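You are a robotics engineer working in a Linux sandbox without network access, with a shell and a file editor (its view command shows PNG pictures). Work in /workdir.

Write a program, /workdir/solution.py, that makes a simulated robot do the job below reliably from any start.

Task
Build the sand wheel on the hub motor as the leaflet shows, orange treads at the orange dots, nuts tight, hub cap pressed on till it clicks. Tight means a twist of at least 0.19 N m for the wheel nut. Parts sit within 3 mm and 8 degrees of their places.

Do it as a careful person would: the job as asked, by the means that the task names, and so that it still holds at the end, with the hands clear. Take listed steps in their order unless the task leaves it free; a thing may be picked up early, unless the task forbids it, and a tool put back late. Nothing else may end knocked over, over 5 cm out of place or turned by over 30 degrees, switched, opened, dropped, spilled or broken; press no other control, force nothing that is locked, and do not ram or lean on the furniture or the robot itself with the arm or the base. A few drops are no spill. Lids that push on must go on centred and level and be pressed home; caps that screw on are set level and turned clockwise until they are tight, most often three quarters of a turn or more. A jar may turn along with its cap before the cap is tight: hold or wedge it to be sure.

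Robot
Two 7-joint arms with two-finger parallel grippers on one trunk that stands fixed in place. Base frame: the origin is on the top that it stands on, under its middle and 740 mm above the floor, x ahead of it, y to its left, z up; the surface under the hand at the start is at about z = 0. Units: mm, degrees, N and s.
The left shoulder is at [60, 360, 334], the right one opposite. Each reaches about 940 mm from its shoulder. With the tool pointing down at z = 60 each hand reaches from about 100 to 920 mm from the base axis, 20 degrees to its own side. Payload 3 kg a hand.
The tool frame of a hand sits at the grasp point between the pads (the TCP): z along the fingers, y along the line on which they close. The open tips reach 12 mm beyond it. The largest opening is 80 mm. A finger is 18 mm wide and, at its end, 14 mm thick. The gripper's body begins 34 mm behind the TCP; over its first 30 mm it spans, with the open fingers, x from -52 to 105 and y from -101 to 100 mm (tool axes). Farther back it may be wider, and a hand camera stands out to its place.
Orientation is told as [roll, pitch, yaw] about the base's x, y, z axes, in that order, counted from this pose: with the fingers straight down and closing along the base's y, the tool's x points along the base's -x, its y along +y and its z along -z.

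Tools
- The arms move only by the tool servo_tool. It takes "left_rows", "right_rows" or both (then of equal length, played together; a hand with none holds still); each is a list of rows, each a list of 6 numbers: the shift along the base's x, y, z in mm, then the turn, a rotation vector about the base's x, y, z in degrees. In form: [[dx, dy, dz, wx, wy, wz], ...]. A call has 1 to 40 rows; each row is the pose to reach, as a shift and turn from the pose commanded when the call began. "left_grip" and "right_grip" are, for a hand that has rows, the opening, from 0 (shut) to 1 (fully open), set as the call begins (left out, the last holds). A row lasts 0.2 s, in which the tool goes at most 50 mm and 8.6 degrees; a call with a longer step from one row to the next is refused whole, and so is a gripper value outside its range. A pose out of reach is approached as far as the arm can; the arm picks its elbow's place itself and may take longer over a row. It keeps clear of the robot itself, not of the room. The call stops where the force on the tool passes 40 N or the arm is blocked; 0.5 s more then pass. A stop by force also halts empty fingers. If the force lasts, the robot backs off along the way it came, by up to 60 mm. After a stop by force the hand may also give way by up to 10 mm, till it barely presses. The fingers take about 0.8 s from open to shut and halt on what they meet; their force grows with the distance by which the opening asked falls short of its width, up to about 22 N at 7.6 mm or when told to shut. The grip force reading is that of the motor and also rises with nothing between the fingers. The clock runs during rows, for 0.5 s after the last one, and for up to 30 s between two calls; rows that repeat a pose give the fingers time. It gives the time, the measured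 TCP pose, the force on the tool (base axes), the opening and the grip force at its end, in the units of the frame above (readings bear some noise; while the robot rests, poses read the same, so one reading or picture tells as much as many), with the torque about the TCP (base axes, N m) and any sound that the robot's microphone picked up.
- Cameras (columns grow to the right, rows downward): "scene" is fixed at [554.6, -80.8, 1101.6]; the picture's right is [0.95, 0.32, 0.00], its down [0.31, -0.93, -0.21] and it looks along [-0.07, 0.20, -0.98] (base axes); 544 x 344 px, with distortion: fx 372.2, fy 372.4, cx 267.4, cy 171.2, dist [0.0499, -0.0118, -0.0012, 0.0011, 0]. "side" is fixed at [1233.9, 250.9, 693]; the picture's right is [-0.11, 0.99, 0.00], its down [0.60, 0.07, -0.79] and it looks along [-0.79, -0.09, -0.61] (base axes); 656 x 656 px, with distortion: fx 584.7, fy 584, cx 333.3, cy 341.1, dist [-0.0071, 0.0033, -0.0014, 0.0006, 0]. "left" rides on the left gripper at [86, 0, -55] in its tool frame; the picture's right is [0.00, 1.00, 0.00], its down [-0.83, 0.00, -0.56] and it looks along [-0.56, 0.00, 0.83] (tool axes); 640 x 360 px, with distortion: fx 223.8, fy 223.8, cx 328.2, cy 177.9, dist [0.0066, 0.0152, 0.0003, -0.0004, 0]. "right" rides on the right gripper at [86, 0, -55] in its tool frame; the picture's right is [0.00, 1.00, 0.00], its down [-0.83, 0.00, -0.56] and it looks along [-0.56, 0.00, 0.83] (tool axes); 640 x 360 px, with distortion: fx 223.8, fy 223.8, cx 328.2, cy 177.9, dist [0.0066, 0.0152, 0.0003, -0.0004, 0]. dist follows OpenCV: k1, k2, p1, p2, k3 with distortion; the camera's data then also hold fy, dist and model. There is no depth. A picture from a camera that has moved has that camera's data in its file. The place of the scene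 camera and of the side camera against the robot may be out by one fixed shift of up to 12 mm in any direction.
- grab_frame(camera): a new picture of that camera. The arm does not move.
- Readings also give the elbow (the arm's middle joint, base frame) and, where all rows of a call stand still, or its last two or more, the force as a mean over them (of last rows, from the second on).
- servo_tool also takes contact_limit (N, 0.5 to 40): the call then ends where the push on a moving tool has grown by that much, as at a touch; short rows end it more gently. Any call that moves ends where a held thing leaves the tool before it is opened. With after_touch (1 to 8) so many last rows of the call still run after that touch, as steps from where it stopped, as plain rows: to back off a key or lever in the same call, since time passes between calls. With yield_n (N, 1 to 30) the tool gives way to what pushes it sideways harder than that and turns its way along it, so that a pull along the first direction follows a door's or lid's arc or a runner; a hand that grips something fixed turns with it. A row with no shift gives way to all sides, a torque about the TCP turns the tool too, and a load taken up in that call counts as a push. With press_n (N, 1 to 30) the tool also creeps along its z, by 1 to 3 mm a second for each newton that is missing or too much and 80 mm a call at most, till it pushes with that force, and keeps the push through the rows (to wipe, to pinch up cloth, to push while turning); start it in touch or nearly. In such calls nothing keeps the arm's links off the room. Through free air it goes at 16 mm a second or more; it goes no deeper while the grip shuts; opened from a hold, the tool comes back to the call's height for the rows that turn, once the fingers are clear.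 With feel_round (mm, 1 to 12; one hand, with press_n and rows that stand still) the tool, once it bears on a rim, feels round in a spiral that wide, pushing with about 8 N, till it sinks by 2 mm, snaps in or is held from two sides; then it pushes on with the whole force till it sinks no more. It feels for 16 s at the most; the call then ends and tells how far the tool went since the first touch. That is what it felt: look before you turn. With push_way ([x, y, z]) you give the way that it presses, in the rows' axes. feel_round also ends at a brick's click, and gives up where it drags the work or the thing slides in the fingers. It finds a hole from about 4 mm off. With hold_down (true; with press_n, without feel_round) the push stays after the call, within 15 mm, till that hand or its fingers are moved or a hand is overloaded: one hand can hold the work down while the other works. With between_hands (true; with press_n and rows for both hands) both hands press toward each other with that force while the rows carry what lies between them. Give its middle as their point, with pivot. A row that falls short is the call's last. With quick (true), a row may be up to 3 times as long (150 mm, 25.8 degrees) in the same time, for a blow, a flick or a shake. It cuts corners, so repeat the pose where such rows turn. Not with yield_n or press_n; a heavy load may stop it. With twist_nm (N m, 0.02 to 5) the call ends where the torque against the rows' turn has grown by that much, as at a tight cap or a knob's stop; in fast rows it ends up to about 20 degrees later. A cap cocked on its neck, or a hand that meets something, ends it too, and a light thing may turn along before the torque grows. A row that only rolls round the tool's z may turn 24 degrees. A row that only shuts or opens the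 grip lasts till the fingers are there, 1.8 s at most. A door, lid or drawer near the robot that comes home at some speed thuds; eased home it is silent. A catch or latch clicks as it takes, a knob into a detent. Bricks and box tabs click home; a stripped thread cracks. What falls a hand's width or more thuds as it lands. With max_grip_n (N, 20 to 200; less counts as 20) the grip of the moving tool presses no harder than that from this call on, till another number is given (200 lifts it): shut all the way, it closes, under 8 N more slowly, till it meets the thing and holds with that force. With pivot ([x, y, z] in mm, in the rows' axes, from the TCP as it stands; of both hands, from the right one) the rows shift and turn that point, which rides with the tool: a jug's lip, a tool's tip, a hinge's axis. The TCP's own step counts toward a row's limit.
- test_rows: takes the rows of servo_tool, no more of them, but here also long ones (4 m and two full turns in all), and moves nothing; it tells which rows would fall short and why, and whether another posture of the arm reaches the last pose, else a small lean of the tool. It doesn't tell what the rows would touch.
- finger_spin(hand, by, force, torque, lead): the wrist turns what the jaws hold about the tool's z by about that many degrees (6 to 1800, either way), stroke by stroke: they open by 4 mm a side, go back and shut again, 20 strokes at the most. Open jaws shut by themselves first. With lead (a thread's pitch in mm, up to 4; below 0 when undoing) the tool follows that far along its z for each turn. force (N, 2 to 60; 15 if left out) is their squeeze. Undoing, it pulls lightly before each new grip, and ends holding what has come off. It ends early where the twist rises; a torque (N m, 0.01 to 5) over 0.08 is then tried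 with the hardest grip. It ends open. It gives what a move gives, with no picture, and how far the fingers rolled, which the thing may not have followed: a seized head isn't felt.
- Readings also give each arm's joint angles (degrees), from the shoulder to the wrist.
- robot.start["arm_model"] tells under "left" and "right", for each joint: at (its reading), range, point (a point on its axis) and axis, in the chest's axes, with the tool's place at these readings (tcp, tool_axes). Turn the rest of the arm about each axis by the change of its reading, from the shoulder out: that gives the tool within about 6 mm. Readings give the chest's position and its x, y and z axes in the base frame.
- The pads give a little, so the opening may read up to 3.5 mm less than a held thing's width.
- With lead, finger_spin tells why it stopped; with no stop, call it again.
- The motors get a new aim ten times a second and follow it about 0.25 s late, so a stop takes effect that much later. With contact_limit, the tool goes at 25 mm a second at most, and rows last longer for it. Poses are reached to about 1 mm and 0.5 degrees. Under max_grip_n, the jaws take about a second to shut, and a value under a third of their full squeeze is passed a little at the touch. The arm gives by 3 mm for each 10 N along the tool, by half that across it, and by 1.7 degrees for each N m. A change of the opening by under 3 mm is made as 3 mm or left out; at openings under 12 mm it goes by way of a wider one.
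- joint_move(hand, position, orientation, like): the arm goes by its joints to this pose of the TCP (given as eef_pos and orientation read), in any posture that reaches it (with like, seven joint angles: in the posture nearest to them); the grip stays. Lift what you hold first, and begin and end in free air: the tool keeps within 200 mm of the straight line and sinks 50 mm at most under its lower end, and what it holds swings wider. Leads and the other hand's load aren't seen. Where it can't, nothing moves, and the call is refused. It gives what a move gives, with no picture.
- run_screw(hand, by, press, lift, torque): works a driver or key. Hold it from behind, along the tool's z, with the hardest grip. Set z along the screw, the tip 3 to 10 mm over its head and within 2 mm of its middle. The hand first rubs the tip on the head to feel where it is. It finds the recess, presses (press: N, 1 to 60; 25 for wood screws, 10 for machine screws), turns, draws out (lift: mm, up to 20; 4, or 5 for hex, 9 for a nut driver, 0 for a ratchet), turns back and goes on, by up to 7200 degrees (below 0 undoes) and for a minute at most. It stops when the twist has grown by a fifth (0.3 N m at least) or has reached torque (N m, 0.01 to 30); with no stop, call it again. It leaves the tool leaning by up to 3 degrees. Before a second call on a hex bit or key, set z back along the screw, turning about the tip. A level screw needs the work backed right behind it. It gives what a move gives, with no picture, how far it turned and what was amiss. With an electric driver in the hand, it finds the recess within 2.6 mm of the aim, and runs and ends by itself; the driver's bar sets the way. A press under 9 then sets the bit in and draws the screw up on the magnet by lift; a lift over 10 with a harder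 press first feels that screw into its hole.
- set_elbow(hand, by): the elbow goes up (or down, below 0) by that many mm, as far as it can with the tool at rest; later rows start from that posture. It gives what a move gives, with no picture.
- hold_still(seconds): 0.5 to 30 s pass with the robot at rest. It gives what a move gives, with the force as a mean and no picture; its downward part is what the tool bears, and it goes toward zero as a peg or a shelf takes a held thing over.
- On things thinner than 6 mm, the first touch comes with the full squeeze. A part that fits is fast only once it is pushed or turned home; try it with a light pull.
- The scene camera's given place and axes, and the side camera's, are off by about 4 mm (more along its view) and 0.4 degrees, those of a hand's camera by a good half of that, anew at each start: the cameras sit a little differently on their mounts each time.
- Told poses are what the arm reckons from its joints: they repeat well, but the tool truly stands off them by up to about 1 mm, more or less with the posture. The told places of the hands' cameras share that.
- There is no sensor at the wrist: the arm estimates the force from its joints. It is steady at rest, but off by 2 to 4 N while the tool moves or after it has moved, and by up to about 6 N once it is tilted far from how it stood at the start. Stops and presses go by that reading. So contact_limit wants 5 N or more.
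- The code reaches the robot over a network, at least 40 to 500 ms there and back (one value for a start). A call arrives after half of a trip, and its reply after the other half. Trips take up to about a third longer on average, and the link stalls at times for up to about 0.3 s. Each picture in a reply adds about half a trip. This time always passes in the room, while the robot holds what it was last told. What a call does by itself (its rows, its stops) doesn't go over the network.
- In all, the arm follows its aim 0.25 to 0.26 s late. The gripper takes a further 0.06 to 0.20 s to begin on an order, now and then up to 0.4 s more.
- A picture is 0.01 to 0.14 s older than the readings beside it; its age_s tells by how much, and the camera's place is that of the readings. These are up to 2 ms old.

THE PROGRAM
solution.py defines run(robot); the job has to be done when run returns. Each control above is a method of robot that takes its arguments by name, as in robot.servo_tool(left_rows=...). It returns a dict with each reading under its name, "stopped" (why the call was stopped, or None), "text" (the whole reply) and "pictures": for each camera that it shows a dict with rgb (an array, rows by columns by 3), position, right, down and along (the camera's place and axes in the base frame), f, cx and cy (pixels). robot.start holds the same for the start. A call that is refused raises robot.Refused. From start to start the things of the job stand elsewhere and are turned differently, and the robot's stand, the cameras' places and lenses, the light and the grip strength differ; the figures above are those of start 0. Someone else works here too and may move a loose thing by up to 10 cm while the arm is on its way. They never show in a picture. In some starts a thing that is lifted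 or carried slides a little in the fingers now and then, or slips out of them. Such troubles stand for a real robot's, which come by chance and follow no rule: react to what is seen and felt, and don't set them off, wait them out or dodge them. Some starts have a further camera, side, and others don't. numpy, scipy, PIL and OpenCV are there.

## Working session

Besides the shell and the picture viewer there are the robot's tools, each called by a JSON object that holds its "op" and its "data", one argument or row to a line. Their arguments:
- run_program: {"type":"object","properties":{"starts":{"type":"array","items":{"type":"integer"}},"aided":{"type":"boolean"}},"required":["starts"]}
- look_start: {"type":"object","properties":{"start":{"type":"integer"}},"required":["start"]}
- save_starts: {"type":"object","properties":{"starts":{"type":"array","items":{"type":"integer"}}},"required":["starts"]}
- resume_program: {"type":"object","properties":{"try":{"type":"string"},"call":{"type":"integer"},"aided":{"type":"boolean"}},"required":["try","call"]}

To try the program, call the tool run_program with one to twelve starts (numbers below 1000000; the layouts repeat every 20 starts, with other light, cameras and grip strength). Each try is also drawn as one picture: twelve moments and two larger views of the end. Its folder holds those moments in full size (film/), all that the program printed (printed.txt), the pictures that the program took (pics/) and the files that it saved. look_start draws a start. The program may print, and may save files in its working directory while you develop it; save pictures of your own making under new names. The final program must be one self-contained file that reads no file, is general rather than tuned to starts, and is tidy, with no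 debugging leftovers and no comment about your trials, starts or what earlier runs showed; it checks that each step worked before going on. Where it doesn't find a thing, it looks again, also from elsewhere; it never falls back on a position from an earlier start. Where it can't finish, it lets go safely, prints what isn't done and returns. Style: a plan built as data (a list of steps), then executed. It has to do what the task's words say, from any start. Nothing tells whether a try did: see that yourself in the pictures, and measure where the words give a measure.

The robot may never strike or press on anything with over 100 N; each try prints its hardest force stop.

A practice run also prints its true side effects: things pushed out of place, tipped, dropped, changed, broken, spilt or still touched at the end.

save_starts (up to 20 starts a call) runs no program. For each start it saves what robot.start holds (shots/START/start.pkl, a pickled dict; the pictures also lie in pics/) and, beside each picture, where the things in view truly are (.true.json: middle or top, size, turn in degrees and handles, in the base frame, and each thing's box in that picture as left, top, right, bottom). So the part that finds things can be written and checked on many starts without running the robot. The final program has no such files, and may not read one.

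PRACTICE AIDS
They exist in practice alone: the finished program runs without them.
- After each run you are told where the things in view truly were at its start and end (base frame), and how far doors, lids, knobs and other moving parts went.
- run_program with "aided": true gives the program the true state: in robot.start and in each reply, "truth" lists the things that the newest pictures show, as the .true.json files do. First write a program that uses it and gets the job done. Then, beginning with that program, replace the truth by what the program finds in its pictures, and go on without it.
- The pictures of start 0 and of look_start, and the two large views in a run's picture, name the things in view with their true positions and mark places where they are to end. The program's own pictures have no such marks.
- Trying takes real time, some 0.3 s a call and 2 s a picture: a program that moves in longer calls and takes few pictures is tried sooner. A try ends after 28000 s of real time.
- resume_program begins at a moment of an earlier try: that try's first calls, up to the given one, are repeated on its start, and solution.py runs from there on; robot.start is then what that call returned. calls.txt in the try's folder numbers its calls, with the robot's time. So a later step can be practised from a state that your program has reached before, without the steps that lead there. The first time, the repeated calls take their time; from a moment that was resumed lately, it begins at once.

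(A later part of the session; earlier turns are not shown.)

```bash
cd /workdir && cat src/g_plan.py src/z_run.py
```

```text
# ---------------------------------------------------------------- choosing grasps and ways

LET_GO = 8.0    # by how much the jaws open to let a part go


@dataclass(eq=False)
class Take:
    """A way for a hand to take a part: the number of the grasp, and the opening to come with."""
    hand: Hand
    part: Part
    index: int
    gap: float
    cost: float

    @property
    def grasp(self):
        return self.part.kind.grasps.poses[self.index]

    @property
    def width(self):
        return self.part.kind.grasps.widths[self.index]

    @property
    def tool(self):
        return self.part.pose @ self.grasp


class Planner:
    """Chooses poses and ways that the arms reach without touching anything."""

    def __init__(self, bench, hands):
        self.bench, self.hands = bench, hands
        self.failed = []    # hands and tool poses that have not worked

    def other(self, hand):
        return self.hands[hand is self.hands[0]]

    @staticmethod
    def arm_room(hand, joints, things):
        """How near the wrist and the forearm come to the things."""
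        points = hand.arm.forward(joints)[1]
        middles = points[:, 4:5] + np.linspace(0, 0.6, 4)[:, None] * (points[:, 3:4] - points[:, 4:5])
        large = [moved(pose, body.solids) for body, pose in things if body.reach > 60 and body is not FEET]
        return outside(np.concatenate(large), middles).min(1) - 65

    def costs(self, hand, tools, gaps, things, moves=(shift(z=-20), shift(z=-STAND_OFF)), least=1.0):
        """How awkward it is for a hand to come to each tool pose; infinite where it can't."""
        tools = np.reshape(tools, (-1, 4, 4))
        gaps, costs = np.round(gaps + np.zeros(len(tools))).astype(int), np.full(len(tools), np.inf)
        for gap in set(gaps):
            k, room = np.flatnonzero(gaps == gap), np.full(len(tools), np.inf)
            for move in (np.eye(4), *moves):
                room[k] = np.minimum(room[k], clearance(gripper(gap), tools[k] @ move, things))
                k = k[room[k] > least]
            if len(k):
                joints, margin = hand.arm.solve(tools[k])
                margin = np.minimum(margin, hand.arm.solve(tools[k] @ shift(z=-STAND_OFF))[1])
                cost = 5 * np.exp(-np.maximum(margin, 0) / 15) + 8 * np.exp(-room[k] / 3)
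                costs[k] = np.where((margin > 5) & (self.arm_room(hand, joints, things) > 0), cost, np.inf)
        return costs

    def shunned(self, hand, tool):
        """How many times the hand has failed at about this pose."""
        return sum(hand is who and np.all(np.less(apart(tool, pose), (25, 14))) for who, pose in self.failed)

    def takes(self, part, things):
        """The ways in which a resting part can be taken."""
        grasps, takes = part.kind.grasps, []
        tools = part.pose @ grasps.poses
        steep = np.flatnonzero(lean(tools) < 62)
        for hand in self.hands:
            costs = [self.costs(hand, tools[steep], grasps.widths[steep] + spare, things) + extra
                     for spare, extra in ((14, 0), (7, 2))]
            for k, wide, narrow in zip(steep, *costs):
                cost = min(wide, narrow) + grasps.costs[k] + (lean(tools[k]) / 22) ** 2
                if np.isfinite(cost) and clearance(gripper(round(grasps.widths[k])), [
                        shift(z=rise) @ tools[k] for rise in (20, 50)], things, 1.0).min() > 0:
                    takes.append(Take(hand, part, k, grasps.widths[k] + (14 if wide <= narrow else 7), cost))
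        return takes

    def lies_free(self, part):
        """Whether the part can be lifted without lifting another."""
        lifted = [shift(z=rise) @ part.pose for rise in (6, 14, 25, 40)]
        return clearance(part.kind.shape, lifted, self.bench.bodies(part), 1.0).min() > -2

    def seat_costs(self, hand, part, grasp, width, seats):
        """How awkward each of the seats is for a part held in this way."""
        tools = seats @ shift(z=part.kind.home) @ grasp
        costs = self.costs(hand, tools, width + LET_GO, self.bench.things(part), least=-1.5)
        return np.where(lean(tools) < 52, costs + (lean(tools) / 15) ** 2, np.inf)

    def seating_costs(self, hand, part, seats):
        """For each of a part's grasps, the cost of its best seat."""
        grasps = part.kind.grasps
        costs = np.full(len(grasps.poses), np.inf)
        k = np.flatnonzero(grasps.seating)
        seats = seats[:1] if part.kind.shape.round_part else seats
        tools = seats[:, None] @ shift(z=part.kind.home) @ grasps.poses[k]
        gaps = np.tile(grasps.widths[k] + LET_GO, len(seats))
        found = self.costs(hand, tools, gaps, self.bench.things(part), least=0.0)
        costs[k] = found.reshape(len(seats), -1).min(0) + (lean(grasps.poses[k]) / 15) ** 2
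        if part.kind.shape.round_part:
            twins = np.abs(grasps.poses[k, None, 2] - grasps.poses[None, k, 2]).sum(2) < 0.01
            costs[k] = np.where(twins, costs[k], np.inf).min(1)
        return costs

    def picks(self, parts, seats=None):
        """Ways to take one of the parts: first to seat it at once, then to hand it over, then any."""
        takes = [take for part in [part for part in parts if self.lies_free(part)] or parts
                 for take in self.takes(part, self.bench.things(part))]
        for take in takes:
            take.cost += 6 * self.shunned(take.hand, take.tool) + np.linalg.norm(take.hand.pose[:3, 3] - take.part.place) / 600
        takes.sort(key=lambda take: take.cost)
        if takes and seats is not None:
            ends = {hand: self.seating_costs(hand, takes[0].part, seats) for hand in self.hands}
            direct = sorted((take.cost + ends[take.hand][take.index], i) for i, take in enumerate(takes))
            yield from (takes[i] for cost, i in direct if cost < 22)
            pairs = [(take.cost + cost, i, index) for i, take in enumerate(takes[:250]) for cost, index in
                     self.partners(take.part, take.grasp, take.width, ends[self.other(take.hand)])[:2]]
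            for _, i, index in sorted(pairs)[:60]:
                if self.meeting_places(takes[i].hand, takes[i].part, takes[i].grasp, takes[i].width, index):
                    yield takes[i]
        yield from takes

    @staticmethod
    def partners(part, grasp, width, ends):
        """Costs and numbers of the grasps in which a second hand can take over a held part to seat it."""
        grasps, found = part.kind.grasps, []
        spread = np.degrees(np.arccos(np.clip(grasps.poses[:, :3, 2] @ grasp[:3, 2], -1, 1)))
        able = np.isfinite(ends) & (spread > 85)
        giver = [(gripper(round(gap)), grasp) for gap in (width, width + LET_GO)]
        for size in set(grasps.widths[able]):
            k = np.flatnonzero(able & (grasps.widths == size))
            room = clearance(gripper(round(size + 14)), grasps.poses[k], giver)
            k, room = k[room > 2], room[room > 2]
            room = np.minimum(room, clearance(gripper(round(size)), grasps.poses[k], giver))
            found += [(ends[i] + grasps.costs[i] + 25 / gap, i) for i, gap in zip(k, room) if gap > 2]
        return sorted(found)

    def meeting_places(self, giver, part, grasp, width, index):
        """Poses for a part, best first, in which the other hand can take it over in this grasp."""
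        taker, taken = self.other(giver), part.kind.grasps.poses[index]
        across = (taken[:3, 2] - grasp[:3, 2]) * (1 if giver.side == "left" else -1)
        own = inv(frame(np.zeros(3), across, -taken[:3, 2] - grasp[:3, 2] + 1e-3 * taken[:3, 0]))
        places = np.array([self.bench.board @ shift(x, 110, z) @ frame(np.zeros(3), polar(1, a), UP) @ turn(z=roll) @ own
                           for x, z in ((190, 215), (-150, 240), (120, 300))
                           for a in (65, 90, 115) for roll in range(-90, 91, 30)])
        things, costs = self.bench.things(part), 0.0
        for hand, held, gap in ((giver, grasp, width), (taker, taken, part.kind.grasps.widths[index])):
            costs += self.costs(hand, places @ held, gap + 14, things, least=9.0) + (lean(places @ held) / 70) ** 2
        costs += places[:, 2, 3] / 100
        return [places[i] for i in np.argsort(costs)[:6] if np.isfinite(costs[i])]

    def resting_places(self, hand):
        """Poses, best first, in which the held part could be set down on a free spot."""
        part, spots = hand.load, self.bench.free_spots(hand.load)[:30:3]
        rests = [part.kind.shape.resting(up) for up in part.kind.shape.rests]
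        if part.kind.shape.round_part:
            rests += [rests[-1] @ turn(z=a) for a in range(30, 360, 30)]
        found = [(shift(*spot) @ turn(z=a) @ rest, 4 * min(i, 3) + 0.3 * j) for i, rest in enumerate(rests)
                 for j, spot in enumerate(spots) for a in range(0, 360, 45) if lean(rest @ hand.grasp) < 65]
        if not found:
            return []
        places, costs = (np.array(column) for column in zip(*found))
        tools = places @ hand.grasp
        costs = costs + (lean(tools) / 30) ** 2 + self.costs(hand, tools, hand.gap + LET_GO, self.bench.things(part), least=0.0)
        return [places[i] for i in np.argsort(costs)[:12] if np.isfinite(costs[i])]

    def way(self, hand, goal, gap=None, then=()):
        """Rows through free air to the goal, from which the arm can go on through `then`; or None."""
        other = self.other(hand)
        things = self.bench.things(hand.load) + [(gripper(round(other.gap)), other.pose)]
        moving = [(gripper(round(max(hand.gap, gap or 0))), np.eye(4))]
        moving += [(hand.load.kind.shape, inv(hand.grasp))] if hand.load else []
        dots = np.vstack([apply(pose, body.dots) for body, pose in moving])

        def raised(pose, height):
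            return shift(z=max(0.0, height - apply(pose, dots)[:, 2].min())) @ pose

        def is_clear(rows):
            poses = np.array([pose for a, b in zip([hand.aim] + rows, rows) for pose in line(a, b, 23)])
            room = np.min([clearance(body, poses @ pose, things, 14.0) for body, pose in moving], 0)
            steps = np.array([[between(end, pose) for pose in poses] for end in (hand.aim, goal)])
            across = np.linalg.norm(steps[..., [0, 1, 3, 4, 5]], axis=2).min(0)
            need = np.minimum(0.06 * across - 1, 12)
            need = np.where(np.linalg.norm(steps[0], axis=1) < 50, np.minimum(need, room[0] - 2), need)
            return (room > need).all() and self.arm_room(hand, hand.arm.solve(poses)[0], things).min() > 0

        back, asked = shift(z=-80), 0
        hub = over(apply(self.bench.board, [0, 60, 0]) if self.bench.board is not None else goal[:3, 3], 0)
        detours = [([], []), ([], [goal @ back]), ([hand.aim @ back], []), ([hand.aim @ back], [goal @ back])]
        for middle, (leave, arrive), height in itertools.product(([], [hub]), detours, (95, 165, 300)):
            ends = [(leave or [hand.aim])[0], *middle, (arrive or [goal])[0]]
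            stops = [hand.aim, *leave, *(raised(pose, height) for pose in ends), *arrive, goal]
            if apart(hand.aim, goal)[0] < 70 and apart(hand.aim, goal)[1] < 20 and not asked and height == 95:
                stops = [hand.aim, goal]
            rows = [row for a, b in zip(stops, stops[1:]) for row in hand.sweep(a, b)] + [goal]
            if is_clear(rows):
                if hand.reaches(rows + list(then)):
                    return rows
                asked += 1
                if asked > 2:
                    break
        return None


# ---------------------------------------------------------------- the plan

@dataclass(eq=False)
class Step:
    """One thing to do: an action of the job, and for a part its kind and its seat on a base part."""
    words: str
    action: object
    kind: Kind = None
    base: Kind = None
    seat: np.ndarray = None


def mounting(words, kind, base, seat):
    return Step(words, Job.mount, kind, base, seat)


def on(earlier, words, action):
    """A step that works on the part which an earlier step has seated."""
    return Step(words, lambda job, _: action(job, earlier))


def plain(words, action):
    return Step(words, lambda job, _: action(job))


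def slot(number):
    return turn(z=40 * number) @ shift(SLOT_RADIUS, 0, TREAD_HALF)


NUTS = [mounting(f"set nut {i + 1} on its stud", WHEEL_NUT, BLUE_RIM, shift(*polar(STUD_RADIUS, a, 11.5)))
        for i, a in enumerate(STUDS)]
CAPPING = mounting("set the hub cap on", HUB_CAP, BLUE_RIM, shift(z=17.4))

PLAN = [
    plain("find the hub motor", Job.find_motor),
    plain("calibrate the hand cameras", Job.calibrate),
    plain("look for the parts", Job.survey),
    plain("make room round the motor", Job.make_room),
    mounting("put the slotted rim on the studs", WHITE_RIM, HUB, shift(z=8)),
    *[mounting(f"put an orange tread in slot {n + 1}", ORANGE_TREAD, WHITE_RIM, slot(n)) for n in (0, 3, 6)],
    *[mounting(f"put a black tread in slot {n + 1}", BLACK_TREAD, WHITE_RIM, slot(n)) for n in (1, 2, 4, 5, 7, 8)],
    plain("check the treads", Job.check_treads),
    mounting("put the outer rim on", BLUE_RIM, HUB, shift(z=63.7)),
    *[step for i, nut in enumerate(NUTS) for step in (nut, on(nut, f"screw nut {i + 1} down", Job.screw_down))],
    *[on(nut, f"tighten nut {i + 1} once more", Job.screw_down) for i, nut in enumerate(NUTS)],
    CAPPING,
    on(CAPPING, "press the hub cap home", Job.press_home),
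    plain("clear the hands", Job.clear_hands),
]
TRIES = 10      # for each step


def run(robot):
    job, tries = Job(robot), dict.fromkeys(PLAN, 0)
    while len(job.done) < len(PLAN):
        step = next(step for step in PLAN if step not in job.done)
        if tries[step] == TRIES:
            break
        tries[step] += 1
        print(step.words)
        try:
            job.tidy_up()
            step.action(job, step)
            job.done.add(step)
        except Trouble as trouble:
            print("  trouble:", trouble)
    else:
        print("The wheel is built.")
        return
    try:
        job.let_go()
    except Trouble as trouble:
        print("  trouble:", trouble)
    print("Not done:", "; ".join(step.words for step in PLAN if step not in job.done))
```

```bash
cd /workdir && cat src/h_job.py
```

```text
# ---------------------------------------------------------------- doing the job

HOMES = {"left": over((500, 540, 320), 0), "right": over((490, -470, 380), 10)}

# Where the hands look over the bench from: x and y from the motor's axis, yaw and pitch.
SURVEY = {"right": [(300, -60, 20, 0), (210, 80, 70, 0), (90, 100, 90, 10), (-50, 110, 90, 10),
                    (-180, 100, 110, 10), (-290, 60, 110, 0), (-250, -40, 60, 10)],
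          "left": [(-150, 170, -150, 20), (-30, 160, -90, 15), (110, 160, -90, 15), (230, 170, -90, 15),
                   (340, 170, -90, 10), (300, 200, 0, -10)]}


class Job:
    def __init__(self, robot):
        self.hands = [Hand(robot, side, HOMES[side]) for side in ("left", "right")]
        self.bench = Bench()
        self.planner = Planner(self.bench, self.hands)
        self.done = set()
        self.lost = []      # where parts were last known that have gone missing

    # ------------------------------------------------------------ moving

    def travel(self, hand, goal, gap=None, then=()):
        """Go through free air, if there is a way; the other hand makes room unless they work together."""
        other = self.planner.other(hand)
        if goal is not hand.home and not other.load:
            self.park(other)
        rows = self.planner.way(hand, goal, gap, then)
        if rows is None:
            self.planner.failed.append((hand, then[-1] if len(then) else goal))
            return False
        stop = hand.play(rows, gap)
        self.check_load(hand)
        if not stop and 2.5 < apart(hand.pose, goal)[0] < 30:
            stop = hand.move(goal)
        if stop or apart(hand.pose, goal)[0] > 8:
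            self.planner.failed.append((hand, then[-1] if len(then) else goal))
            raise Trouble(f"the {hand.side} hand did not get to {goal[:3, 3].round()}: {stop}")
        return True

    def park(self, hand):
        if apart(hand.pose, hand.home)[0] > 20:
            if not self.travel(hand, hand.home):
                hand.move(shift(z=60) @ hand.aim, contact_limit=10)
                if not self.travel(hand, hand.home):
                    raise Trouble(f"the {hand.side} hand has no way back to its side")
            hand.straighten()

    def check_load(self, hand):
        if hand.load and hand.reply["stopped"]:
            hand.play([hand.aim] * 3)
        if hand.load and hand.gap < 4:
            part, hand.load = hand.load, None
            self.lose(part)
            raise Trouble(f"the {part.kind.name} slipped out of the {hand.side} hand at {part.place.round()}")

    # ------------------------------------------------------------ looking

    def look(self, hand):
        view = hand.look()
        if self.bench.board is not None:
            view.tints = tints(view, moved(self.bench.board, BOARD.solids), BOARD_TOP)
        return view

    def look_round(self, place, count, hands=None, back=130.0, pitches=(0,)):
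        """Views of a place from up to so many sides."""
        views, hands = [], hands or sorted(self.hands, key=lambda hand: np.linalg.norm(hand.pose[:3, 3] - place))
        sides = list(zip(np.arange(count) * 360 / count - 150, itertools.cycle(pitches)))
        for hand in hands:
            for yaw, pitch in list(sides):
                tools = np.array([over(place, yaw + a, pitch + b, back) for b in (0, 20) for a in (0, 30, -30)])
                able = np.isfinite(self.planner.costs(hand, tools, 80, self.bench.things(), (), 9.0))
                if any(self.travel(hand, tool, 80) for tool in tools[able][:2]):
                    views.append(self.look(hand))
                    sides.remove((yaw, pitch))
        return views

    def lose(self, part):
        self.bench.parts.remove(part)
        self.done.discard(part.step)
        self.lost.append(part.place.copy())

    def find_motor(self):
        hand = self.hands[1]
        for x, y, yaw in ((470, -30, 90), (470, 20, 0), (330, 0, 60), (620, 0, 60)):
            if self.travel(hand, over((x, y, 300), yaw, 20), 80):
                pose, score = find_level(MOTOR, 55, FLANGE_HEIGHT, self.look(hand), range(0, 360, 15))[0]
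                if score > SURE + 0.1:
                    self.bench.parts = [Part(HUB, upright(pose), "fixed")]
                    return
        raise Trouble("the hub motor is not to be seen")

    def calibrate(self):
        """Learn how each hand's camera sits, from the motor seen from all sides."""
        motor, poses = self.bench.of(HUB)[0], []
        near = [heading(motor.pose[:3, 0]) + a for a in (-4, 0, 4)]
        for hand in self.hands:
            hand.mount.error, hand.mount.offset = np.eye(4), np.zeros(3)
            views = self.look_round(motor.place, 4, [hand], 155, (-10, 22))
            seen = [(view, *find_level(MOTOR, 55, FLANGE_HEIGHT, view, near)[0]) for view in views]
            seen = [(view, pose) for view, pose, score in seen if score > SURE and apart(pose, motor.pose)[0] < 30]
            if len(seen) < 3:
                raise Trouble(f"the {hand.side} camera showed the motor in only {len(seen)} views")
            slopes = np.vstack([np.c_[np.eye(3), -view.told[:3, :3]] for view, _ in seen] + [np.r_[UP, 0, 0, 0]])
            places = np.concatenate([pose[:3, 3] for _, pose in seen] + [[FLANGE_HEIGHT]])
            place, error = np.split(np.linalg.lstsq(slopes, places, rcond=None)[0], 2)
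            hand.mount.error = shift(*error)
            pose, score = fit(MOTOR, frame(place, UP, seen[0][1][:3, 1]), [view for view, _ in seen],
                              give=level(3, 2, 0.5, 0.15), mount=hand.mount)
            if score < SURE + 0.1:
                raise Trouble(f"the {hand.side} camera's views of the motor do not agree")
            poses.append(upright(pose))
        motor.pose = stepped(poses[0], between(*poses) / 2)
        for hand, pose in zip(self.hands, poses):
            hand.mount.offset = motor.place - pose[:3, 3]
        self.bench.board = motor.pose @ shift(z=-FLANGE_HEIGHT) @ turn(z=-90)

    def survey(self, aside=0.0):
        """Look over the whole bench for the parts."""
        views = []
        for hand in self.hands[::-1]:
            for x, y, yaw, pitch in SURVEY[hand.side]:
                tools = [self.bench.board @ over((x + aside, y, z), yaw + aside, pitch) for z in (180, 230)]
                if any(self.travel(hand, tool, 80) for tool in tools):
                    views.append(self.look(hand))
        self.bench.take_stock(views, np.array([0, -140, 1.5]), np.array([930, 340, 75]))

    def search(self, place):
        """Look for missing parts round a place."""
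        low = np.array([place[0] - 150, place[1] - 150, 1.5])
        on_wheel = np.linalg.norm((place - self.bench.of(HUB)[0].place)[:2]) < 200
        views = self.look_round(np.r_[place[:2], 60 if on_wheel else 20], 5, back=170)
        if len(views) > 2:
            self.bench.take_stock(views, low, low + [300, 300, 180 if on_wheel else 80])

    def sight(self, hand, part, guesses, view=None):
        """Fit a part in the hand's camera, beginning at the guesses. Tells the pose and its score."""
        other = self.planner.other(hand)
        screens = np.concatenate([self.bench.screens(part), moved(other.pose, gripper(round(other.gap)).solids)])
        return identify(part.kind, guesses, [view or self.look(hand)], screens)

    def sight_load(self, hand):
        """See how the part really sits in the fingers. Gives the view."""
        part, view = hand.load, self.look(hand)
        pose, score = self.sight(hand, part, [part.pose], view)
        if score < SURE + 0.1:
            slips = [hand.pose @ shift(x, 0, z) @ turn(y=a) @ inv(hand.grasp)
                     for x in (-6, 0, 6) for z in (-6, 0, 6, 12) for a in (-40, -20, 0, 20, 40)]
            pose, score = max((pose, score), self.sight(hand, part, slips, view), key=lambda guess: guess[1])
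        if score > SURE - 0.1:
            part.pose, hand.grasp = pose, inv(pose) @ hand.pose
        return view

    # ------------------------------------------------------------ taking and giving

    def grip(self, take):
        """From the stand-off, close in on a part and shut the jaws on it."""
        hand, start = take.hand, take.hand.aim
        hand.move(take.tool @ shift(z=8 - STAND_OFF))
        hand.move(take.tool, 5, contact_limit=10)
        short = apart(hand.pose, take.tool)[0]
        if short < 3.5:
            hand.set_gap(0)
            if abs(hand.gap - take.width) < 4.5:
                return
        felt = f"shut to {hand.gap} mm" if short < 3.5 else f"stopped {short:.0f} mm short"
        hand.set_gap(take.gap)
        hand.move(start)
        self.planner.failed.append((hand, take.tool))
        raise Trouble(f"the {hand.side} hand {felt} at the {take.part.kind.name}")

    def release(self, hand):
        hand.load = None
        hand.set_gap(hand.gap + LET_GO)
        hand.move(hand.aim @ shift(z=-STAND_OFF), 20)

    def pick(self, parts, seats=None):
        """Lift one of the parts. Gives the hand that holds it."""
        refused = len(self.planner.failed)
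        for take in self.planner.picks(parts, seats):
            hand, part = take.hand, take.part
            if len(self.planner.failed) > refused + 25:
                break
            if len(self.planner.failed) > refused and self.planner.shunned(hand, take.tool):
                continue
            if not self.travel(hand, take.tool @ shift(z=-STAND_OFF), take.gap, [take.tool]):
                continue
            flips = [part.pose @ turn(x=180)] if part.kind.shape.round_part else []
            pose, score = self.sight(hand, part, [part.pose] + flips)
            if score < SURE - 0.05 or part.kind.shape.differs(pose, part.pose) > 7:
                self.planner.failed.append((hand, take.tool))
                self.lose(part)
                raise Trouble(f"the {part.kind.name} at {part.place.round()} is not as it was seen before")
            part.pose = upright(pose, 1.5 if part.kind in RIMS else 4.0)
            self.grip(take)
            hand.load, hand.grasp = part, inv(part.pose) @ hand.pose
            hand.move(shift(z=20) @ hand.aim, 5)
            hand.move(shift(z=30) @ hand.aim, 15)
            self.check_load(hand)
            self.sight_load(hand)
            return hand
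        return None

    def hand_over(self, giver, seats):
        """Pass the held part to the other hand, in a grasp that can seat it."""
        part, taker = giver.load, self.planner.other(giver)
        ends, tried = self.planner.seating_costs(taker, part, seats), 0
        for _, index in self.planner.partners(part, giver.grasp, giver.gap, ends)[:8]:
            take = Take(taker, part, index, part.kind.grasps.widths[index] + 14, 0.0)
            for place in self.planner.meeting_places(giver, part, giver.grasp, giver.gap, index)[:3]:
                tried += 1
                if tried > 8 or not self.travel(giver, place @ giver.grasp):
                    continue
                self.sight_load(giver)
                if not self.travel(taker, take.tool @ shift(z=-STAND_OFF), take.gap, [take.tool]):
                    continue
                pose, score = self.sight(taker, part, [part.pose])
                if score > SURE:
                    giver.grasp, part.pose = inv(pose) @ giver.pose, pose
                if clearance(gripper(round(take.gap)), take.tool, [(gripper(round(giver.gap)), giver.pose)])[0] < 0.5:
                    raise Trouble(f"the {part.kind.name} has slid too far to be handed over")
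                self.grip(take)
                taker.load, taker.grasp = part, inv(part.pose) @ taker.pose
                self.release(giver)
                self.park(giver)
                self.check_load(taker)
                self.sight_load(taker)
                return taker
        raise Trouble(f"the hands found no way to pass the {part.kind.name} on")

    def set_down(self, hand):
        """Set the held part down on a free spot."""
        part = hand.load
        for place in self.planner.resting_places(hand):
            if self.travel(hand, shift(z=30) @ place @ hand.grasp, then=[place @ hand.grasp]):
                self.sight_load(hand)
                hand.move(shift(z=12) @ place @ hand.grasp, 10)
                hand.move(shift(z=-4) @ place @ hand.grasp, 2, contact_limit=6)
                self.check_load(hand)
                self.release(hand)
                part.pose, score = self.sight(hand, part, [place])
                if score < SURE:
                    self.lose(part)
                return
        raise Trouble(f"there is no free spot in reach for the {part.kind.name}")

    def move_aside(self, parts):
        hand = self.pick(parts)
        if hand is None:
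            raise Trouble(f"no hand can take the {parts[0].kind.name} at {parts[0].place.round()}")
        self.set_down(hand)

    def make_room(self):
        """Move aside each part that the wheel would cover or shut in as it grows."""
        wheel = (WHOLE_WHEEL, self.bench.board)
        for part in self.bench.loose(*SMALL_PARTS):
            if np.linalg.norm((part.place - self.bench.board[:3, 3])[:2]) < 190:
                takes = self.planner.takes(part, self.bench.things(*self.bench.loose()) + [wheel])
                lifted = [shift(z=rise) @ part.pose for rise in (0, 30, 60)]
                if len(takes) < 6 or clearance(part.kind.shape, lifted, [wheel]).min() < 0:
                    self.move_aside([part])

    # ------------------------------------------------------------ building

    def seat_of(self, step):
        return self.bench.of(step.base)[0].pose @ step.seat

    def mount(self, step):
        """Fetch a part of the step's kind and seat it."""
        kind = step.kind
        if not self.bench.loose(kind):
            self.survey(aside=25.0 * (-1) ** len(self.planner.failed))
        parts = self.bench.loose(kind)
        if not parts:
            raise Trouble(f"no loose {kind.name} is to be seen")
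        seats = np.array([self.seat_of(step) @ turn(z=a) for a in range(0, 360, kind.symmetry)])
        way_in = [shift(z=rise) @ seats[0] for rise in (0, 30, 60)]
        for part in self.bench.loose():
            if clearance(kind.shape, way_in, [(part.kind.shape, part.pose)]).min() < 0:
                if part.kind is kind:
                    parts = [part]
                else:
                    self.move_aside([part])
        hand = self.pick(parts, seats)
        if hand is None:
            others = [part for part in self.bench.loose(*SMALL_PARTS) if part not in parts]
            self.move_aside(sorted(others, key=lambda part: np.linalg.norm(part.place - parts[0].place))[:1] or parts)
            raise Trouble(f"the {kind.name} was shut in")
        if not np.isfinite(self.planner.seat_costs(hand, hand.load, hand.grasp, hand.gap, seats)).any():
            hand = self.hand_over(hand, seats)
        self.seat(hand, step, seats)

    def aim_at_seat(self, hand, step, seat):
        """Look at the held part and at what it goes on, in one picture. Gives the seat as seen."""
        view, base = self.sight_load(hand), self.bench.of(step.base)[0]
        pose, score = fit(base.kind.shape, base.pose, [view], (2, 1.5, 1, 1), level(1, 0.3, 0.7, 0.2), self.bench.screens(base))
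        if not np.isfinite(self.planner.seat_costs(hand, hand.load, hand.grasp, hand.gap, seat[None])[0]):
            raise Trouble(f"the {step.kind.name} has slid too far in the fingers to be seated")
        return pose @ inv(base.pose) @ seat if score > SURE else seat

    def seat(self, hand, step, seats):
        """Lower the held part into its place, let go, and see that it sits there."""
        part, kind = hand.load, step.kind
        above, near = shift(z=kind.entry + 30), shift(z=kind.entry + 9)
        if kind.shape is TREAD:
            above, near = shift(6, 0, 2 * TREAD_HALF + 18), shift(3) @ near
        costs = self.planner.seat_costs(hand, part, hand.grasp, hand.gap, seats)
        planned = next((seat for seat in seats[np.argsort(costs)[:min(3, np.isfinite(costs).sum())]]
                        if self.travel(hand, seat @ above @ hand.grasp, then=[seat @ hand.grasp])), None)
        if planned is None:
            raise Trouble(f"the {hand.side} hand finds no way to seat the {kind.name}")
        seat = self.aim_at_seat(hand, step, planned)
        hand.move(seat @ above @ hand.grasp)
        for attempt in range(4):
            hand.move(seat @ near @ hand.grasp, 5, contact_limit=8)
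            self.check_load(hand)
            seat = self.aim_at_seat(hand, step, planned)
            hand.move(seat @ shift(z=kind.entry + 3) @ hand.grasp, 4, contact_limit=8)
            hand.move(seat @ shift(z=kind.deepest) @ hand.grasp, 2 + kind.entry / 40, contact_limit=8)
            if attempt % 2 and (inv(seat) @ part.pose)[2, 3] > kind.home:
                hand.play([hand.aim] * 2, press_n=10, feel_round=3, push_way=[0, 0, -1])
            self.check_load(hand)
            height = (inv(seat) @ part.pose)[2, 3]
            if height < kind.home:
                break
            print(f"the {kind.name} stopped {height:.0f} mm over its seat")
            hand.move(shift(z=max(0, kind.entry + 6 - height)) @ hand.aim, 5)
        else:
            hand.move(seat @ above @ hand.grasp, 10)
            raise Trouble(f"the {kind.name} does not go in")
        self.release(hand)
        part.pose, part.step = seat @ shift(z=kind.rest), step
        self.confirm(hand, part)

    def sits(self, part):
        """Whether a part, as last seen, is where its step puts it."""
        off = inv(self.seat_of(part.step)) @ part.pose
        turned = 0 if part.kind.shape.round_part else wrap(heading(off[:3, 0]), part.kind.symmetry)
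        return (np.hypot(*off[:2, 3]) < 2.8 and -3 < off[2, 3] < part.kind.rest + 3.5
                and abs(turned) < 7 and angle(off[:3, 2], UP) < (2.5 if part.kind in RIMS else 7))

    def confirm(self, hand, part):
        """See that a part is in its seat; if one view leaves doubt, look from all sides."""
        expected = part.pose
        part.pose, score = self.sight(hand, part, [expected])
        if score < SURE or not self.sits(part):
            self.verify([part], self.look_round(expected[:3, 3], 3, back=110))

    def verify(self, parts, views):
        """Check seated parts against the views; those that are not in place are loose or lost again."""
        wrong = []
        for part in parts:
            part.pose, score = identify(part.kind, [part.pose], views, self.bench.screens(part))
            if score < SURE - 0.05:
                self.lose(part)
                wrong.append(part)
            elif not self.sits(part):
                self.done.discard(part.step)
                part.step = None
                wrong.append(part)
        if wrong:
            raise Trouble("not in place: " + ", ".join(f"{part.kind.name} at {part.place.round()}" for part in wrong))

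    def check_treads(self):
        rim = self.bench.of(WHITE_RIM)[0]
        views = self.look_round(rim.place + 30 * UP, 4, back=130)
        self.verify(self.bench.of(ORANGE_TREAD, BLACK_TREAD), views)

    def above(self, place, gap, height):
        """Bring a hand, fingers down, to this height over a place on the wheel."""
        tools = np.array([over(place + height * UP, yaw) for yaw in range(0, 360, 30)])
        options = [(cost + np.linalg.norm(hand.pose[:3, 3] - place) / 200 + abs(joint + 45) / 60, i, hand.side)
                   for hand in self.hands for i, (cost, joint) in enumerate(zip(
                       self.planner.costs(hand, tools, gap, self.bench.things()), hand.arm.solve(tools)[0][:, 6]))]
        for cost, i, side in sorted(options)[:8]:
            hand = self.hands[side == "right"]
            if np.isfinite(cost) and self.travel(hand, tools[i], gap):
                return hand
        raise Trouble(f"no hand gets over {place.round()}")

    def seated_by(self, step):
        return next(part for part in self.bench.parts if part.step is step)

    def screw_down(self, step):
        """Turn a nut down its stud until the wrist feels it tight."""
        nut, seat = self.seated_by(step), self.seat_of(step)[:3, 3]
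        hand = self.above(seat, 38, 50)
        for _ in range(8):
            self.confirm(hand, nut)
            hand = self.above(seat, 38, 50) if np.linalg.norm((hand.pose[:3, 3] - seat)[:2]) > 3 else hand
            height = np.clip(nut.place[2] - seat[2] - 0.5, 0.5, 7)
            top = frame(seat + 50 * UP, -UP, hand.aim[:3, 1])
            hand.move(top, gap=38)
            hand.move(shift(z=height + 15.5 - 50) @ top, 5, contact_limit=10)
            stop = hand.call("finger_spin", hand=hand.side, by=780, torque=0.3, lead=1.0)
            hand.move(shift(z=25) @ hand.aim, 10)
            hand.move(top)
            if stop and height < 4 and ("twist" in stop or "N m" in stop):
                return
        raise Trouble("the nut does not come tight")

    def press_home(self, step):
        """Press the cap down with the shut fingers until it clicks."""
        cap, seat = self.seated_by(step), self.seat_of(step)[:3, 3]
        hand = self.above(seat, 0, 45)
        top, touching = hand.aim, shift(z=-22) @ hand.aim
        for force in (18, 30, 30):
            hand.move(touching, 2, contact_limit=6)
            hand.play([hand.aim] * 8, press_n=force)
            hand.move(top, 10)
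            hand.move(top)
            if force > 18 and any("snap" in either.heard or "click" in either.heard for either in self.hands):
                hand.move(shift(z=20) @ top, gap=60)
                self.confirm(hand, cap)
                return
        raise Trouble("the cap has not clicked")

    def clear_hands(self):
        for hand in self.hands:
            self.park(hand)

    # ------------------------------------------------------------ mending

    def tidy_up(self):
        """After trouble: set down what a hand still holds, and look for what has gone missing."""
        for hand in self.hands:
            self.check_load(hand)
            if hand.load:
                self.park(self.planner.other(hand))
                self.set_down(hand)
        while self.lost:
            place = self.lost.pop()
            if self.bench.missing():
                self.search(place)

    def let_go(self):
        """Lower what a hand still holds until it rests, open the jaws and clear the hands."""
        for hand in self.hands:
            if hand.load:
                hand.move(shift(z=-hand.pose[2, 3]) @ hand.aim, 5, contact_limit=8)
                self.release(hand)
        self.clear_hands()
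```

```bash
cd /workdir && cat dev/log.py dev/mk.sh dev/build.sh dev/fake.py dev/meas.py; ls runs; ls runs/019*
```

```text
# ======== dev appendix
import pickle, time, os, sys, builtins, traceback
try:
    import threadpoolctl; threadpoolctl.threadpool_limits(1)
except Exception: pass
cv2.setNumThreads(1)
np.set_printoptions(precision=1,suppress=True,linewidth=200)
CFG=dict(stop=None,troubles=99,resume=None,skip=())
KINDS={k.name:k for k in (HUB,)+RIMS+SMALL_PARTS}
class Link:
    def __init__(s,robot): s.r=robot; s.start=robot.start; s.n=0; s.t=0; s.Refused=robot.Refused; s.truth={}; s.last=None
    def __getattr__(s,k):
        def f(**a):
            try: r=getattr(s.r,k)(**a)
            except s.r.Refused as e: log('   REFUSED',k,str(e)[:200]); raise
            finally: s.n+=1
            s.t=r.get('t',s.t)
            if r.get('truth') is not None and k=='grab_frame': s.last=r['truth']
            if k=='test_rows':
                if 'every row' not in r['text']: log('   test',list(a)[0][:5],r['text'][:190].replace('\n',' '))
            elif r.get('stopped') and 'as much as was asked' not in r['stopped']: log('   STOP',k,r['stopped'][:200])
            if r.get('heard'): log('   HEARD',r['heard'])
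            if k in('finger_spin','joint_move'): log('  ',k,r.get('fingers rolled'),r.get('stopped'))
            return r
        return f
LINK=None; META={}; FITS=[]
def log(*a):
    with open('log.txt','a') as f: builtins.print(f'{LINK.n:4d} {LINK.t:5.0f}',*a,file=f)
class Halt(Exception): pass
def terr(kind,pose):
    if not LINK.last: return ''
    c=apply(pose,[3.6,0,-3.85] if kind.shape is TREAD else [0,0,{'slotted rim':6,'outer rim':1.5,'hub motor':14}.get(kind.name,0)])
    T=[t for t in LINK.last if t['name']==kind.name]
    if not T: return 'truth none'
    t=min(T,key=lambda t:np.linalg.norm(c-t['centre'])); return f"terr {c-t['centre']} tilt {angle(pose[:3,2],UP):.0f}/{t['tilt']}"
def wrap_(cls,name,f):
    old=getattr(cls,name); setattr(cls,name,lambda s,*a,**k:f(old,s,*a,**k))
def _look(old,s):
    v=old(s); v.n=LINK.n; p=s.reply['pictures'][s.side]
    META[v.n]=dict(pic={k:p[k] for k in p if k!='rgb'},side=s.side,tool=s.pose,gap=s.gap,error=s.mount.error,offset=s.mount.offset,truth=LINK.last); return v
wrap_(Hand,'look',_look)
def _sight(old,s,hand,part,guesses,view=None):
    pose,score=old(s,hand,part,guesses,view); FITS.append((LINK.n,part.kind.name,part.pose,pose,score))
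    log(f"   see {hand.side[0]}{'H' if hand.load else ' '} {part.kind.name} {score:.2f} n{len(guesses)} d{between(part.pose,pose)} {terr(part.kind,pose)}"); return pose,score
wrap_(Job,'sight',_sight)
def _grip(old,s,t):
    log(f'   grip {t.hand.side[0]} {t.part.kind.name} at {t.part.place.round()} w{t.width:.0f} lean {lean(t.tool):.0f} gap+{t.gap-t.width:.0f} cost {t.cost:.1f} spot {t.grasp[:3,3]} along {t.grasp[:3,2]}')
    old(s,t); log(f"   got {t.hand.gap} off {between(t.tool,t.hand.pose)[:3]} F{t.hand.force} j{np.round(t.hand.reply[t.hand.side+'_joint angles']).astype(int)}")
wrap_(Job,'grip',_grip)
def _aim(old,s,hand,step,seat):
    r=old(s,hand,step,seat); s._seat=r; log('   anchor',between(seat,r)); return r
wrap_(Job,'aim_at_seat',_aim)
def _rel(old,s,hand):
    if getattr(s,'_seat',None) is not None and hand.load: log('   let go at',between(s._seat,hand.load.pose),'F',hand.force)
    s._seat=None; old(s,hand)
wrap_(Job,'release',_rel)
for _n in('hand_over','set_down','search','survey'):
    wrap_(Job,_n,lambda old,s,*a,_n=_n,**k:(log('  ',_n.upper()),old(s,*a,**k))[1])
def _stock(old,s,views,low,high):
    t=time.process_time(); old(s,views,low,high); last=LINK.last
    LINK.last=[x for v in views for x in (META[v.n]['truth'] or [])]
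    log(f'   stock {len(views)} views {[v.n for v in views]} {time.process_time()-t:.0f}s missing',{k.name:n for k,n in s.missing().items()})
    FITS.extend((-views[-1].n,p.kind.name,p.pose,p.pose,0) for p in s.parts)
    for p in s.loose():
        if (low<p.place).all() and (p.place<high).all(): log('     ',p.kind.name,p.place.round(),terr(p.kind,p.pose))
    LINK.last=last
wrap_(Bench,'take_stock',_stock)
_run=run
def run(robot):
    global LINK,print,Job
    LINK=Link(robot); job=[]; troubles=[]; J=Job; t0=time.time()
    ck=pickle.load(open(CFG['resume'],'rb')) if CFG['resume'] else None
    if ck: LINK.start={**ck['start'],**robot.start}; LINK.n=ck['n']
    init=J.__init__
    def init2(s,r):
        init(s,r); job.append(s)
        if ck:
            s.bench.board=ck['board']; s.bench.parts=[Part(KINDS[k],p,PLAN[i] if isinstance(i,int) else i) for k,p,i in ck['parts']]
            s.done={PLAN[i] for i in ck['done']}; s.lost=ck['lost']
            for h,m,(ld,g) in zip(s.hands,ck['mounts'],ck['loads']):
                h.mount.__dict__.update(m)
                if ld is not None: h.load,h.grasp=s.bench.parts[ld],g
                h.read(LINK.start); h.aim=h.pose
        s.done|={st for st in PLAN if any(w in st.words for w in CFG['skip'])}
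    J.__init__=init2
    def pr(*a):
        text=' '.join(map(str,a)); s=job[0]; log(text,f'[cpu {time.process_time():.0f} real {time.time()-t0:.0f}]')
        if 'trouble' in text:
            troubles.append(text)
            if len(troubles)>=CFG['troubles']: raise Halt
        if any(text==st.words for st in PLAN):
            if text.startswith('look for'): log('   mounts',*[between(np.eye(4),h.mount.error).round(2).tolist() for h in s.hands],s.hands[0].mount.offset,terr(HUB,s.bench.of(HUB)[0].pose),heading(s.bench.board[:3,0]).round(2))
            CK[LINK.n]=pickle.dumps(dict(n=LINK.n,start={k:v for k,v in LINK.start.items() if k not in('pictures','truth')},board=s.bench.board,parts=[(p.kind.name,p.pose,PLAN.index(p.step) if p.step in PLAN else p.step) for p in s.bench.parts],done=[PLAN.index(x) for x in s.done],lost=s.lost,mounts=[h.mount.__dict__ for h in s.hands],loads=[(s.bench.parts.index(h.load) if h.load else None,h.grasp) for h in s.hands]))
            if CFG['stop'] and CFG['stop'] in text: raise Halt
    CK={}; print=pr
    try: _run(LINK)
    except Halt: pass
    except Exception: log(traceback.format_exc()); builtins.print('CRASH',traceback.format_exc()[-300:])
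    pickle.dump(dict(meta=META,fits=FITS,ck=CK),open('dbg.pkl','wb'))
    import resource
    builtins.print(f'done {len(job[0].done)}/{len(PLAN)} troubles {len(troubles)} cpu {time.process_time():.0f} real {time.time()-t0:.0f} MB {resource.getrusage(0).ru_maxrss//1000}')
#!/bin/bash
# mk.sh "stop='..',troubles=3" : dev build
cd /workdir; echo "CFG.update($1)" > /tmp/cfg.py; echo "import os; os.environ['OPENBLAS_NUM_THREADS']=os.environ['OMP_NUM_THREADS']='1'" > /tmp/head.py
cat src/[a-z]_*.py > dev/lib.py; cat /tmp/head.py dev/lib.py dev/log.py /tmp/cfg.py > solution.py; python3 -m py_compile solution.py
#!/bin/bash
# build.sh [extra.py ...] : solution.py = src (+ dev appendices)
cd /workdir; cat src/[a-z]_*.py > dev/lib.py
cat dev/lib.py "$@" > solution.py
import os,sys; os.environ['OPENBLAS_NUM_THREADS']='1'
exec(open('/workdir/dev/lib.py').read())
import pickle,time
np.set_printoptions(precision=1,suppress=True,linewidth=170)
KINDS={k.name:k for k in (HUB,)+RIMS+SMALL_PARTS}
class Fake:
    class Refused(Exception): pass
    def __init__(s,n):
        s.start=pickle.load(open(f'/workdir/shots/{n%20}/start.pkl','rb')); s.t=0; s.n=0; s.tests=0; s.pose={}; s.gap={}; s.job=None
        for side in('left','right'):
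            h=Hand(s,side,None); s.pose[side]=h.pose; s.gap[side]=80.
    def reply(s,**k):
        r=dict(stopped=None,text='',**k); s.n+=1
        for h in s.job.hands:
            P=s.pose[h.side]; r[h.side+'_eef_pos']=P[:3,3].copy(); r[h.side+'_orientation']=Rotation.from_matrix(P[:3,:3]@FINGERS_DOWN[:3,:3]).as_euler('xyz',degrees=True)
            r[h.side+'_finger_gap']=s.gap[h.side]; r[h.side+'_joint angles']=h.arm.solve(P)[0][0]
        return r
    def servo_tool(s,**a):
        for side in('left','right'):
            rows=a.get(side+'_rows')
            if rows is None: continue
            d=np.diff(np.vstack([np.zeros(6),rows]),axis=0); assert len(rows)<=40 and np.linalg.norm(d[:,:3],axis=1).max()<=50
            P=[s.pose[side]]+[stepped(s.pose[side],np.array(r)) for r in rows]; assert max(apart(p,q)[1] for p,q in zip(P,P[1:]))<=8.6
            s.pose[side]=P[-1]; s.t+=0.2*len(rows)+0.8
            if side+'_grip' in a: s.gap[side]=80*a[side+'_grip'] or s.width
        return s.reply(**({'heard':'snap'} if 'press_n' in a else {}))
    def test_rows(s,**a):
        s.tests+=1; (k,rows),=a.items(); side=k[:-5]; h=s.job.hands[side=='right']
        m=h.arm.solve([stepped(s.pose[side],np.array(r)) for r in rows])[1]
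        return dict(text='every row is in reach' if m.min()>-3 else 'short')
    def grab_frame(s,**a): return s.reply()
    def finger_spin(s,**a): s.job.spin(); return {**s.reply(),'stopped':'twist'}
class V: pass
def identify(kind,guesses,views,screens): return guesses[0],0.6
def fit(shape,pose,*a,**k): return pose,0.6
def go(n,verbose):
    R=Fake(n); job=Job(R); R.job=job; R.width=0; t0=time.time(); notes=[]
    job.look=lambda hand:(hand.call('grab_frame'),V())[1]
    job.bench.parts=[Part(KINDS[k],p,'fixed' if k=='hub motor' else None) for k,p in pickle.load(open(f'/workdir/dev/lay{n}.pkl','rb'))]
    job.bench.board=job.bench.parts[0].pose@shift(z=-57)@turn(z=-90); job.bench.take_stock=lambda *a:None
    g=job.grip
    def grip(take): R.width=take.width; notes.append(f'{take.hand.side[0]}:w{take.width:.0f},l{lean(take.tool):.0f},g{take.gap-take.width:.0f},c{take.cost:.0f}'); g(take); R.width=0
    job.grip=grip
    sd=job.set_down
    def set_down(h): notes.append('ASIDE'); p=h.load; sd(h); notes.append(f'{p.place.round()} t{angle(p.pose[:3,2],UP):.0f}')
    job.set_down=set_down
    def spin():
        for p in job.bench.of(WHEEL_NUT):
            if p.step: p.pose[2,3]=job.seat_of(p.step)[2,3]
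    job.spin=spin
    out=[]
    for h in job.hands:
        k=len(job.look_round(job.bench.parts[0].place,4,[h],155,(-10,22)))
        if k<4: out.append(f'calib {h.side} {k}')
    for step in PLAN[2:]:
        t1=time.time(); notes.clear(); f0=len(job.planner.failed)
        for k in range(3):
            try: job.tidy_up(); step.action(job,step); break
            except Trouble as t: notes.append('TROUBLE '+str(t))
        odd=len(notes)>1 or time.time()-t1>6 or len(job.planner.failed)>f0
        if verbose or odd: out.append(f"{step.words}: {' '.join(notes)} [{time.time()-t1:.0f}s fails {len(job.planner.failed)-f0}]")
        if sum('TROUBLE' in x for x in notes)>2: break
    print(f'== {n}: cpu {time.time()-t0:.0f}s sim {R.t:.0f}s calls {R.n} tests {R.tests}\n  '+'\n  '.join(out),flush=True)
for n in sys.argv[1:]: go(int(n.rstrip('v')),n.endswith('v'))
exec(open('/workdir/dev/lib.py').read())
import pickle
from scipy.optimize import least_squares
np.set_printoptions(precision=2,suppress=True,linewidth=170)
def loadv(f,mount):
    r=pickle.load(open(f,'rb')); v=View(list(r['pictures'].values())[0],mount,r.get('tool'),r.get('gap'))
    v.truth=r.get('truth'); return v
def overlay(v,items,sc=3,half=(90,75),centre=None,col=(0,255,255)):
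    c=v.project(items[0][1][:3,3] if centre is None else np.array(centre,float))
    M=np.array([[sc,0,-(c[0]-half[0])*sc],[0,sc,-(c[1]-half[1])*sc]])
    im=cv2.warpAffine((255*(v.rgb[:,:,::-1]/255.)**0.7).astype(np.uint8),M,(int(2*half[0]*sc),int(2*half[1]*sc)),flags=cv2.INTER_CUBIC)
    for sh,T in items:
        P=apply(T,sh.points[sh.seen(apply(inv(T),v.eye))])
        for u in v.project(P)@M[:,:2].T+M[:,2]: cv2.circle(im,tuple(np.round(u).astype(int)),1 if sc>=3 else 0,col,-1)
    return im
def grid(ims,cols,f='view/a.png'):
    ims=list(ims)
    while len(ims)%cols: ims.append(ims[0]*0)
    cv2.imwrite(f,np.vstack([np.hstack(ims[i:i+cols]) for i in range(0,len(ims),cols)]))
def measure(build,par,obs,free,reaches=(5,4,3,2,1.5,1,1,1),vs=(0.5,0.08),ms=(2.5,.3)):
    """obs: list of [pose, views]; fits shape params, poses, mounts, per view jitter"""
    par=dict(par); views=list({id(v):v for o in obs for v in o[1]}.values()); mounts=list({id(v.mount):v.mount for v in views}.values())
    told0=[v.told.copy() for v in views]; jit=np.zeros((len(views),6)); me=np.array([between(np.eye(4),m.error) for m in mounts])
    vi={id(v):i for i,v in enumerate(views)}; mi={id(m):i for i,m in enumerate(mounts)}
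    for reach in reaches:
        sh=build(**par); dP=[]
        for k in free:
            s2=build(**{**par,k:par[k]+1e-4}); dP.append((s2.points-sh.points)/1e-4 if len(s2.points)==len(sh.points) else 0*sh.points)
        dP=np.array(dP).reshape(len(free),len(sh.points),3); tree=cKDTree(sh.points)
        n=len(free)+6*(len(obs)+len(mounts)+len(views)); A=[];b=[];w=[]
        for oi,(T,vv) in enumerate(obs):
            for v in vv:
                P,N,off,pl=v.match(sh,T,reach); idx=tree.query(apply(inv(T),P))[1]
                loc,g=v.slopes(P,N); G=g@v.pose[:3,:3].T; J=np.zeros((len(P),n))
                J[:,:len(free)]=np.einsum('knc,nc->nk',dP[:,idx],G@T[:3,:3])
                k=len(free)+6*oi; J[:,k:k+6]=np.c_[G,np.radians(np.cross(P-T[:3,3],G))]
                cam=-np.c_[g,np.radians(np.cross(loc,g))]
                k=len(free)+6*(len(obs)+mi[id(v.mount)]); J[:,k:k+6]=cam
                k=len(free)+6*(len(obs)+len(mounts)+vi[id(v)]); J[:,k:k+6]=cam
                A.append(J);b.append(off);w.append(pl**2)
        A,b,w=np.vstack(A),np.concatenate(b),np.concatenate(w)
        S=np.r_[[1/3.**2]*len(free),[1/20.**2]*6*len(obs),np.tile(np.repeat(ms,3)**-2.,len(mounts)),np.tile(np.repeat(vs,3)**-2.,len(views))]
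        x0=np.r_[np.zeros(len(free)+6*len(obs)),me.ravel(),jit.ravel()]; x=np.zeros(n)
        for _ in range(4):
            t=w/(1+((b-A@x)/(0.4*reach))**2)/reach**2
            x=np.linalg.solve(A.T*t@A+np.diag(S),A.T*t@b-S*x0)
        for i,k in enumerate(free): par[k]+=x[i]
        x2=x[len(free):].reshape(-1,6)
        for i,o in enumerate(obs): o[0]=stepped(o[0],x2[i])
        me+=x2[len(obs):len(obs)+len(mounts)]; jit+=x2[len(obs)+len(mounts):]
        for m,e in zip(mounts,me): m.error=stepped(np.eye(4),e)
        for v,t0,e in zip(views,told0,jit): v.told=t0@stepped(np.eye(4),e)
    print('median res',np.median(np.abs(b-A@x)).round(2),{k:round(float(v),2) for k,v in par.items()}); print('mounts',me,'\njitter rms',jit.std(0))
    return par
002_start1
003_start17
004_start17
005_start17
006_start3
007_start3
008_start3
009_start14
009_start8
010_start1
010_start11
010_start13
010_start14
010_start15
010_start16
010_start19
010_start2
010_start3
010_start5
010_start8
010_start9
011_start12
012_start0
013_start0
014_start0
015_start0
016_start0
017_start0
018_start0
019_start1
019_start16
019_start3
runs/019_start1:
calls.txt
dbg.pkl
film
film.png
log.txt
pics
printed.txt
solution.py

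runs/019_start16:
calls.txt
dbg.pkl
film
film.png
log.txt
pics
printed.txt
solution.py

runs/019_start3:
calls.txt
dbg.pkl
film
film.png
log.txt
pics
printed.txt
solution.py
```

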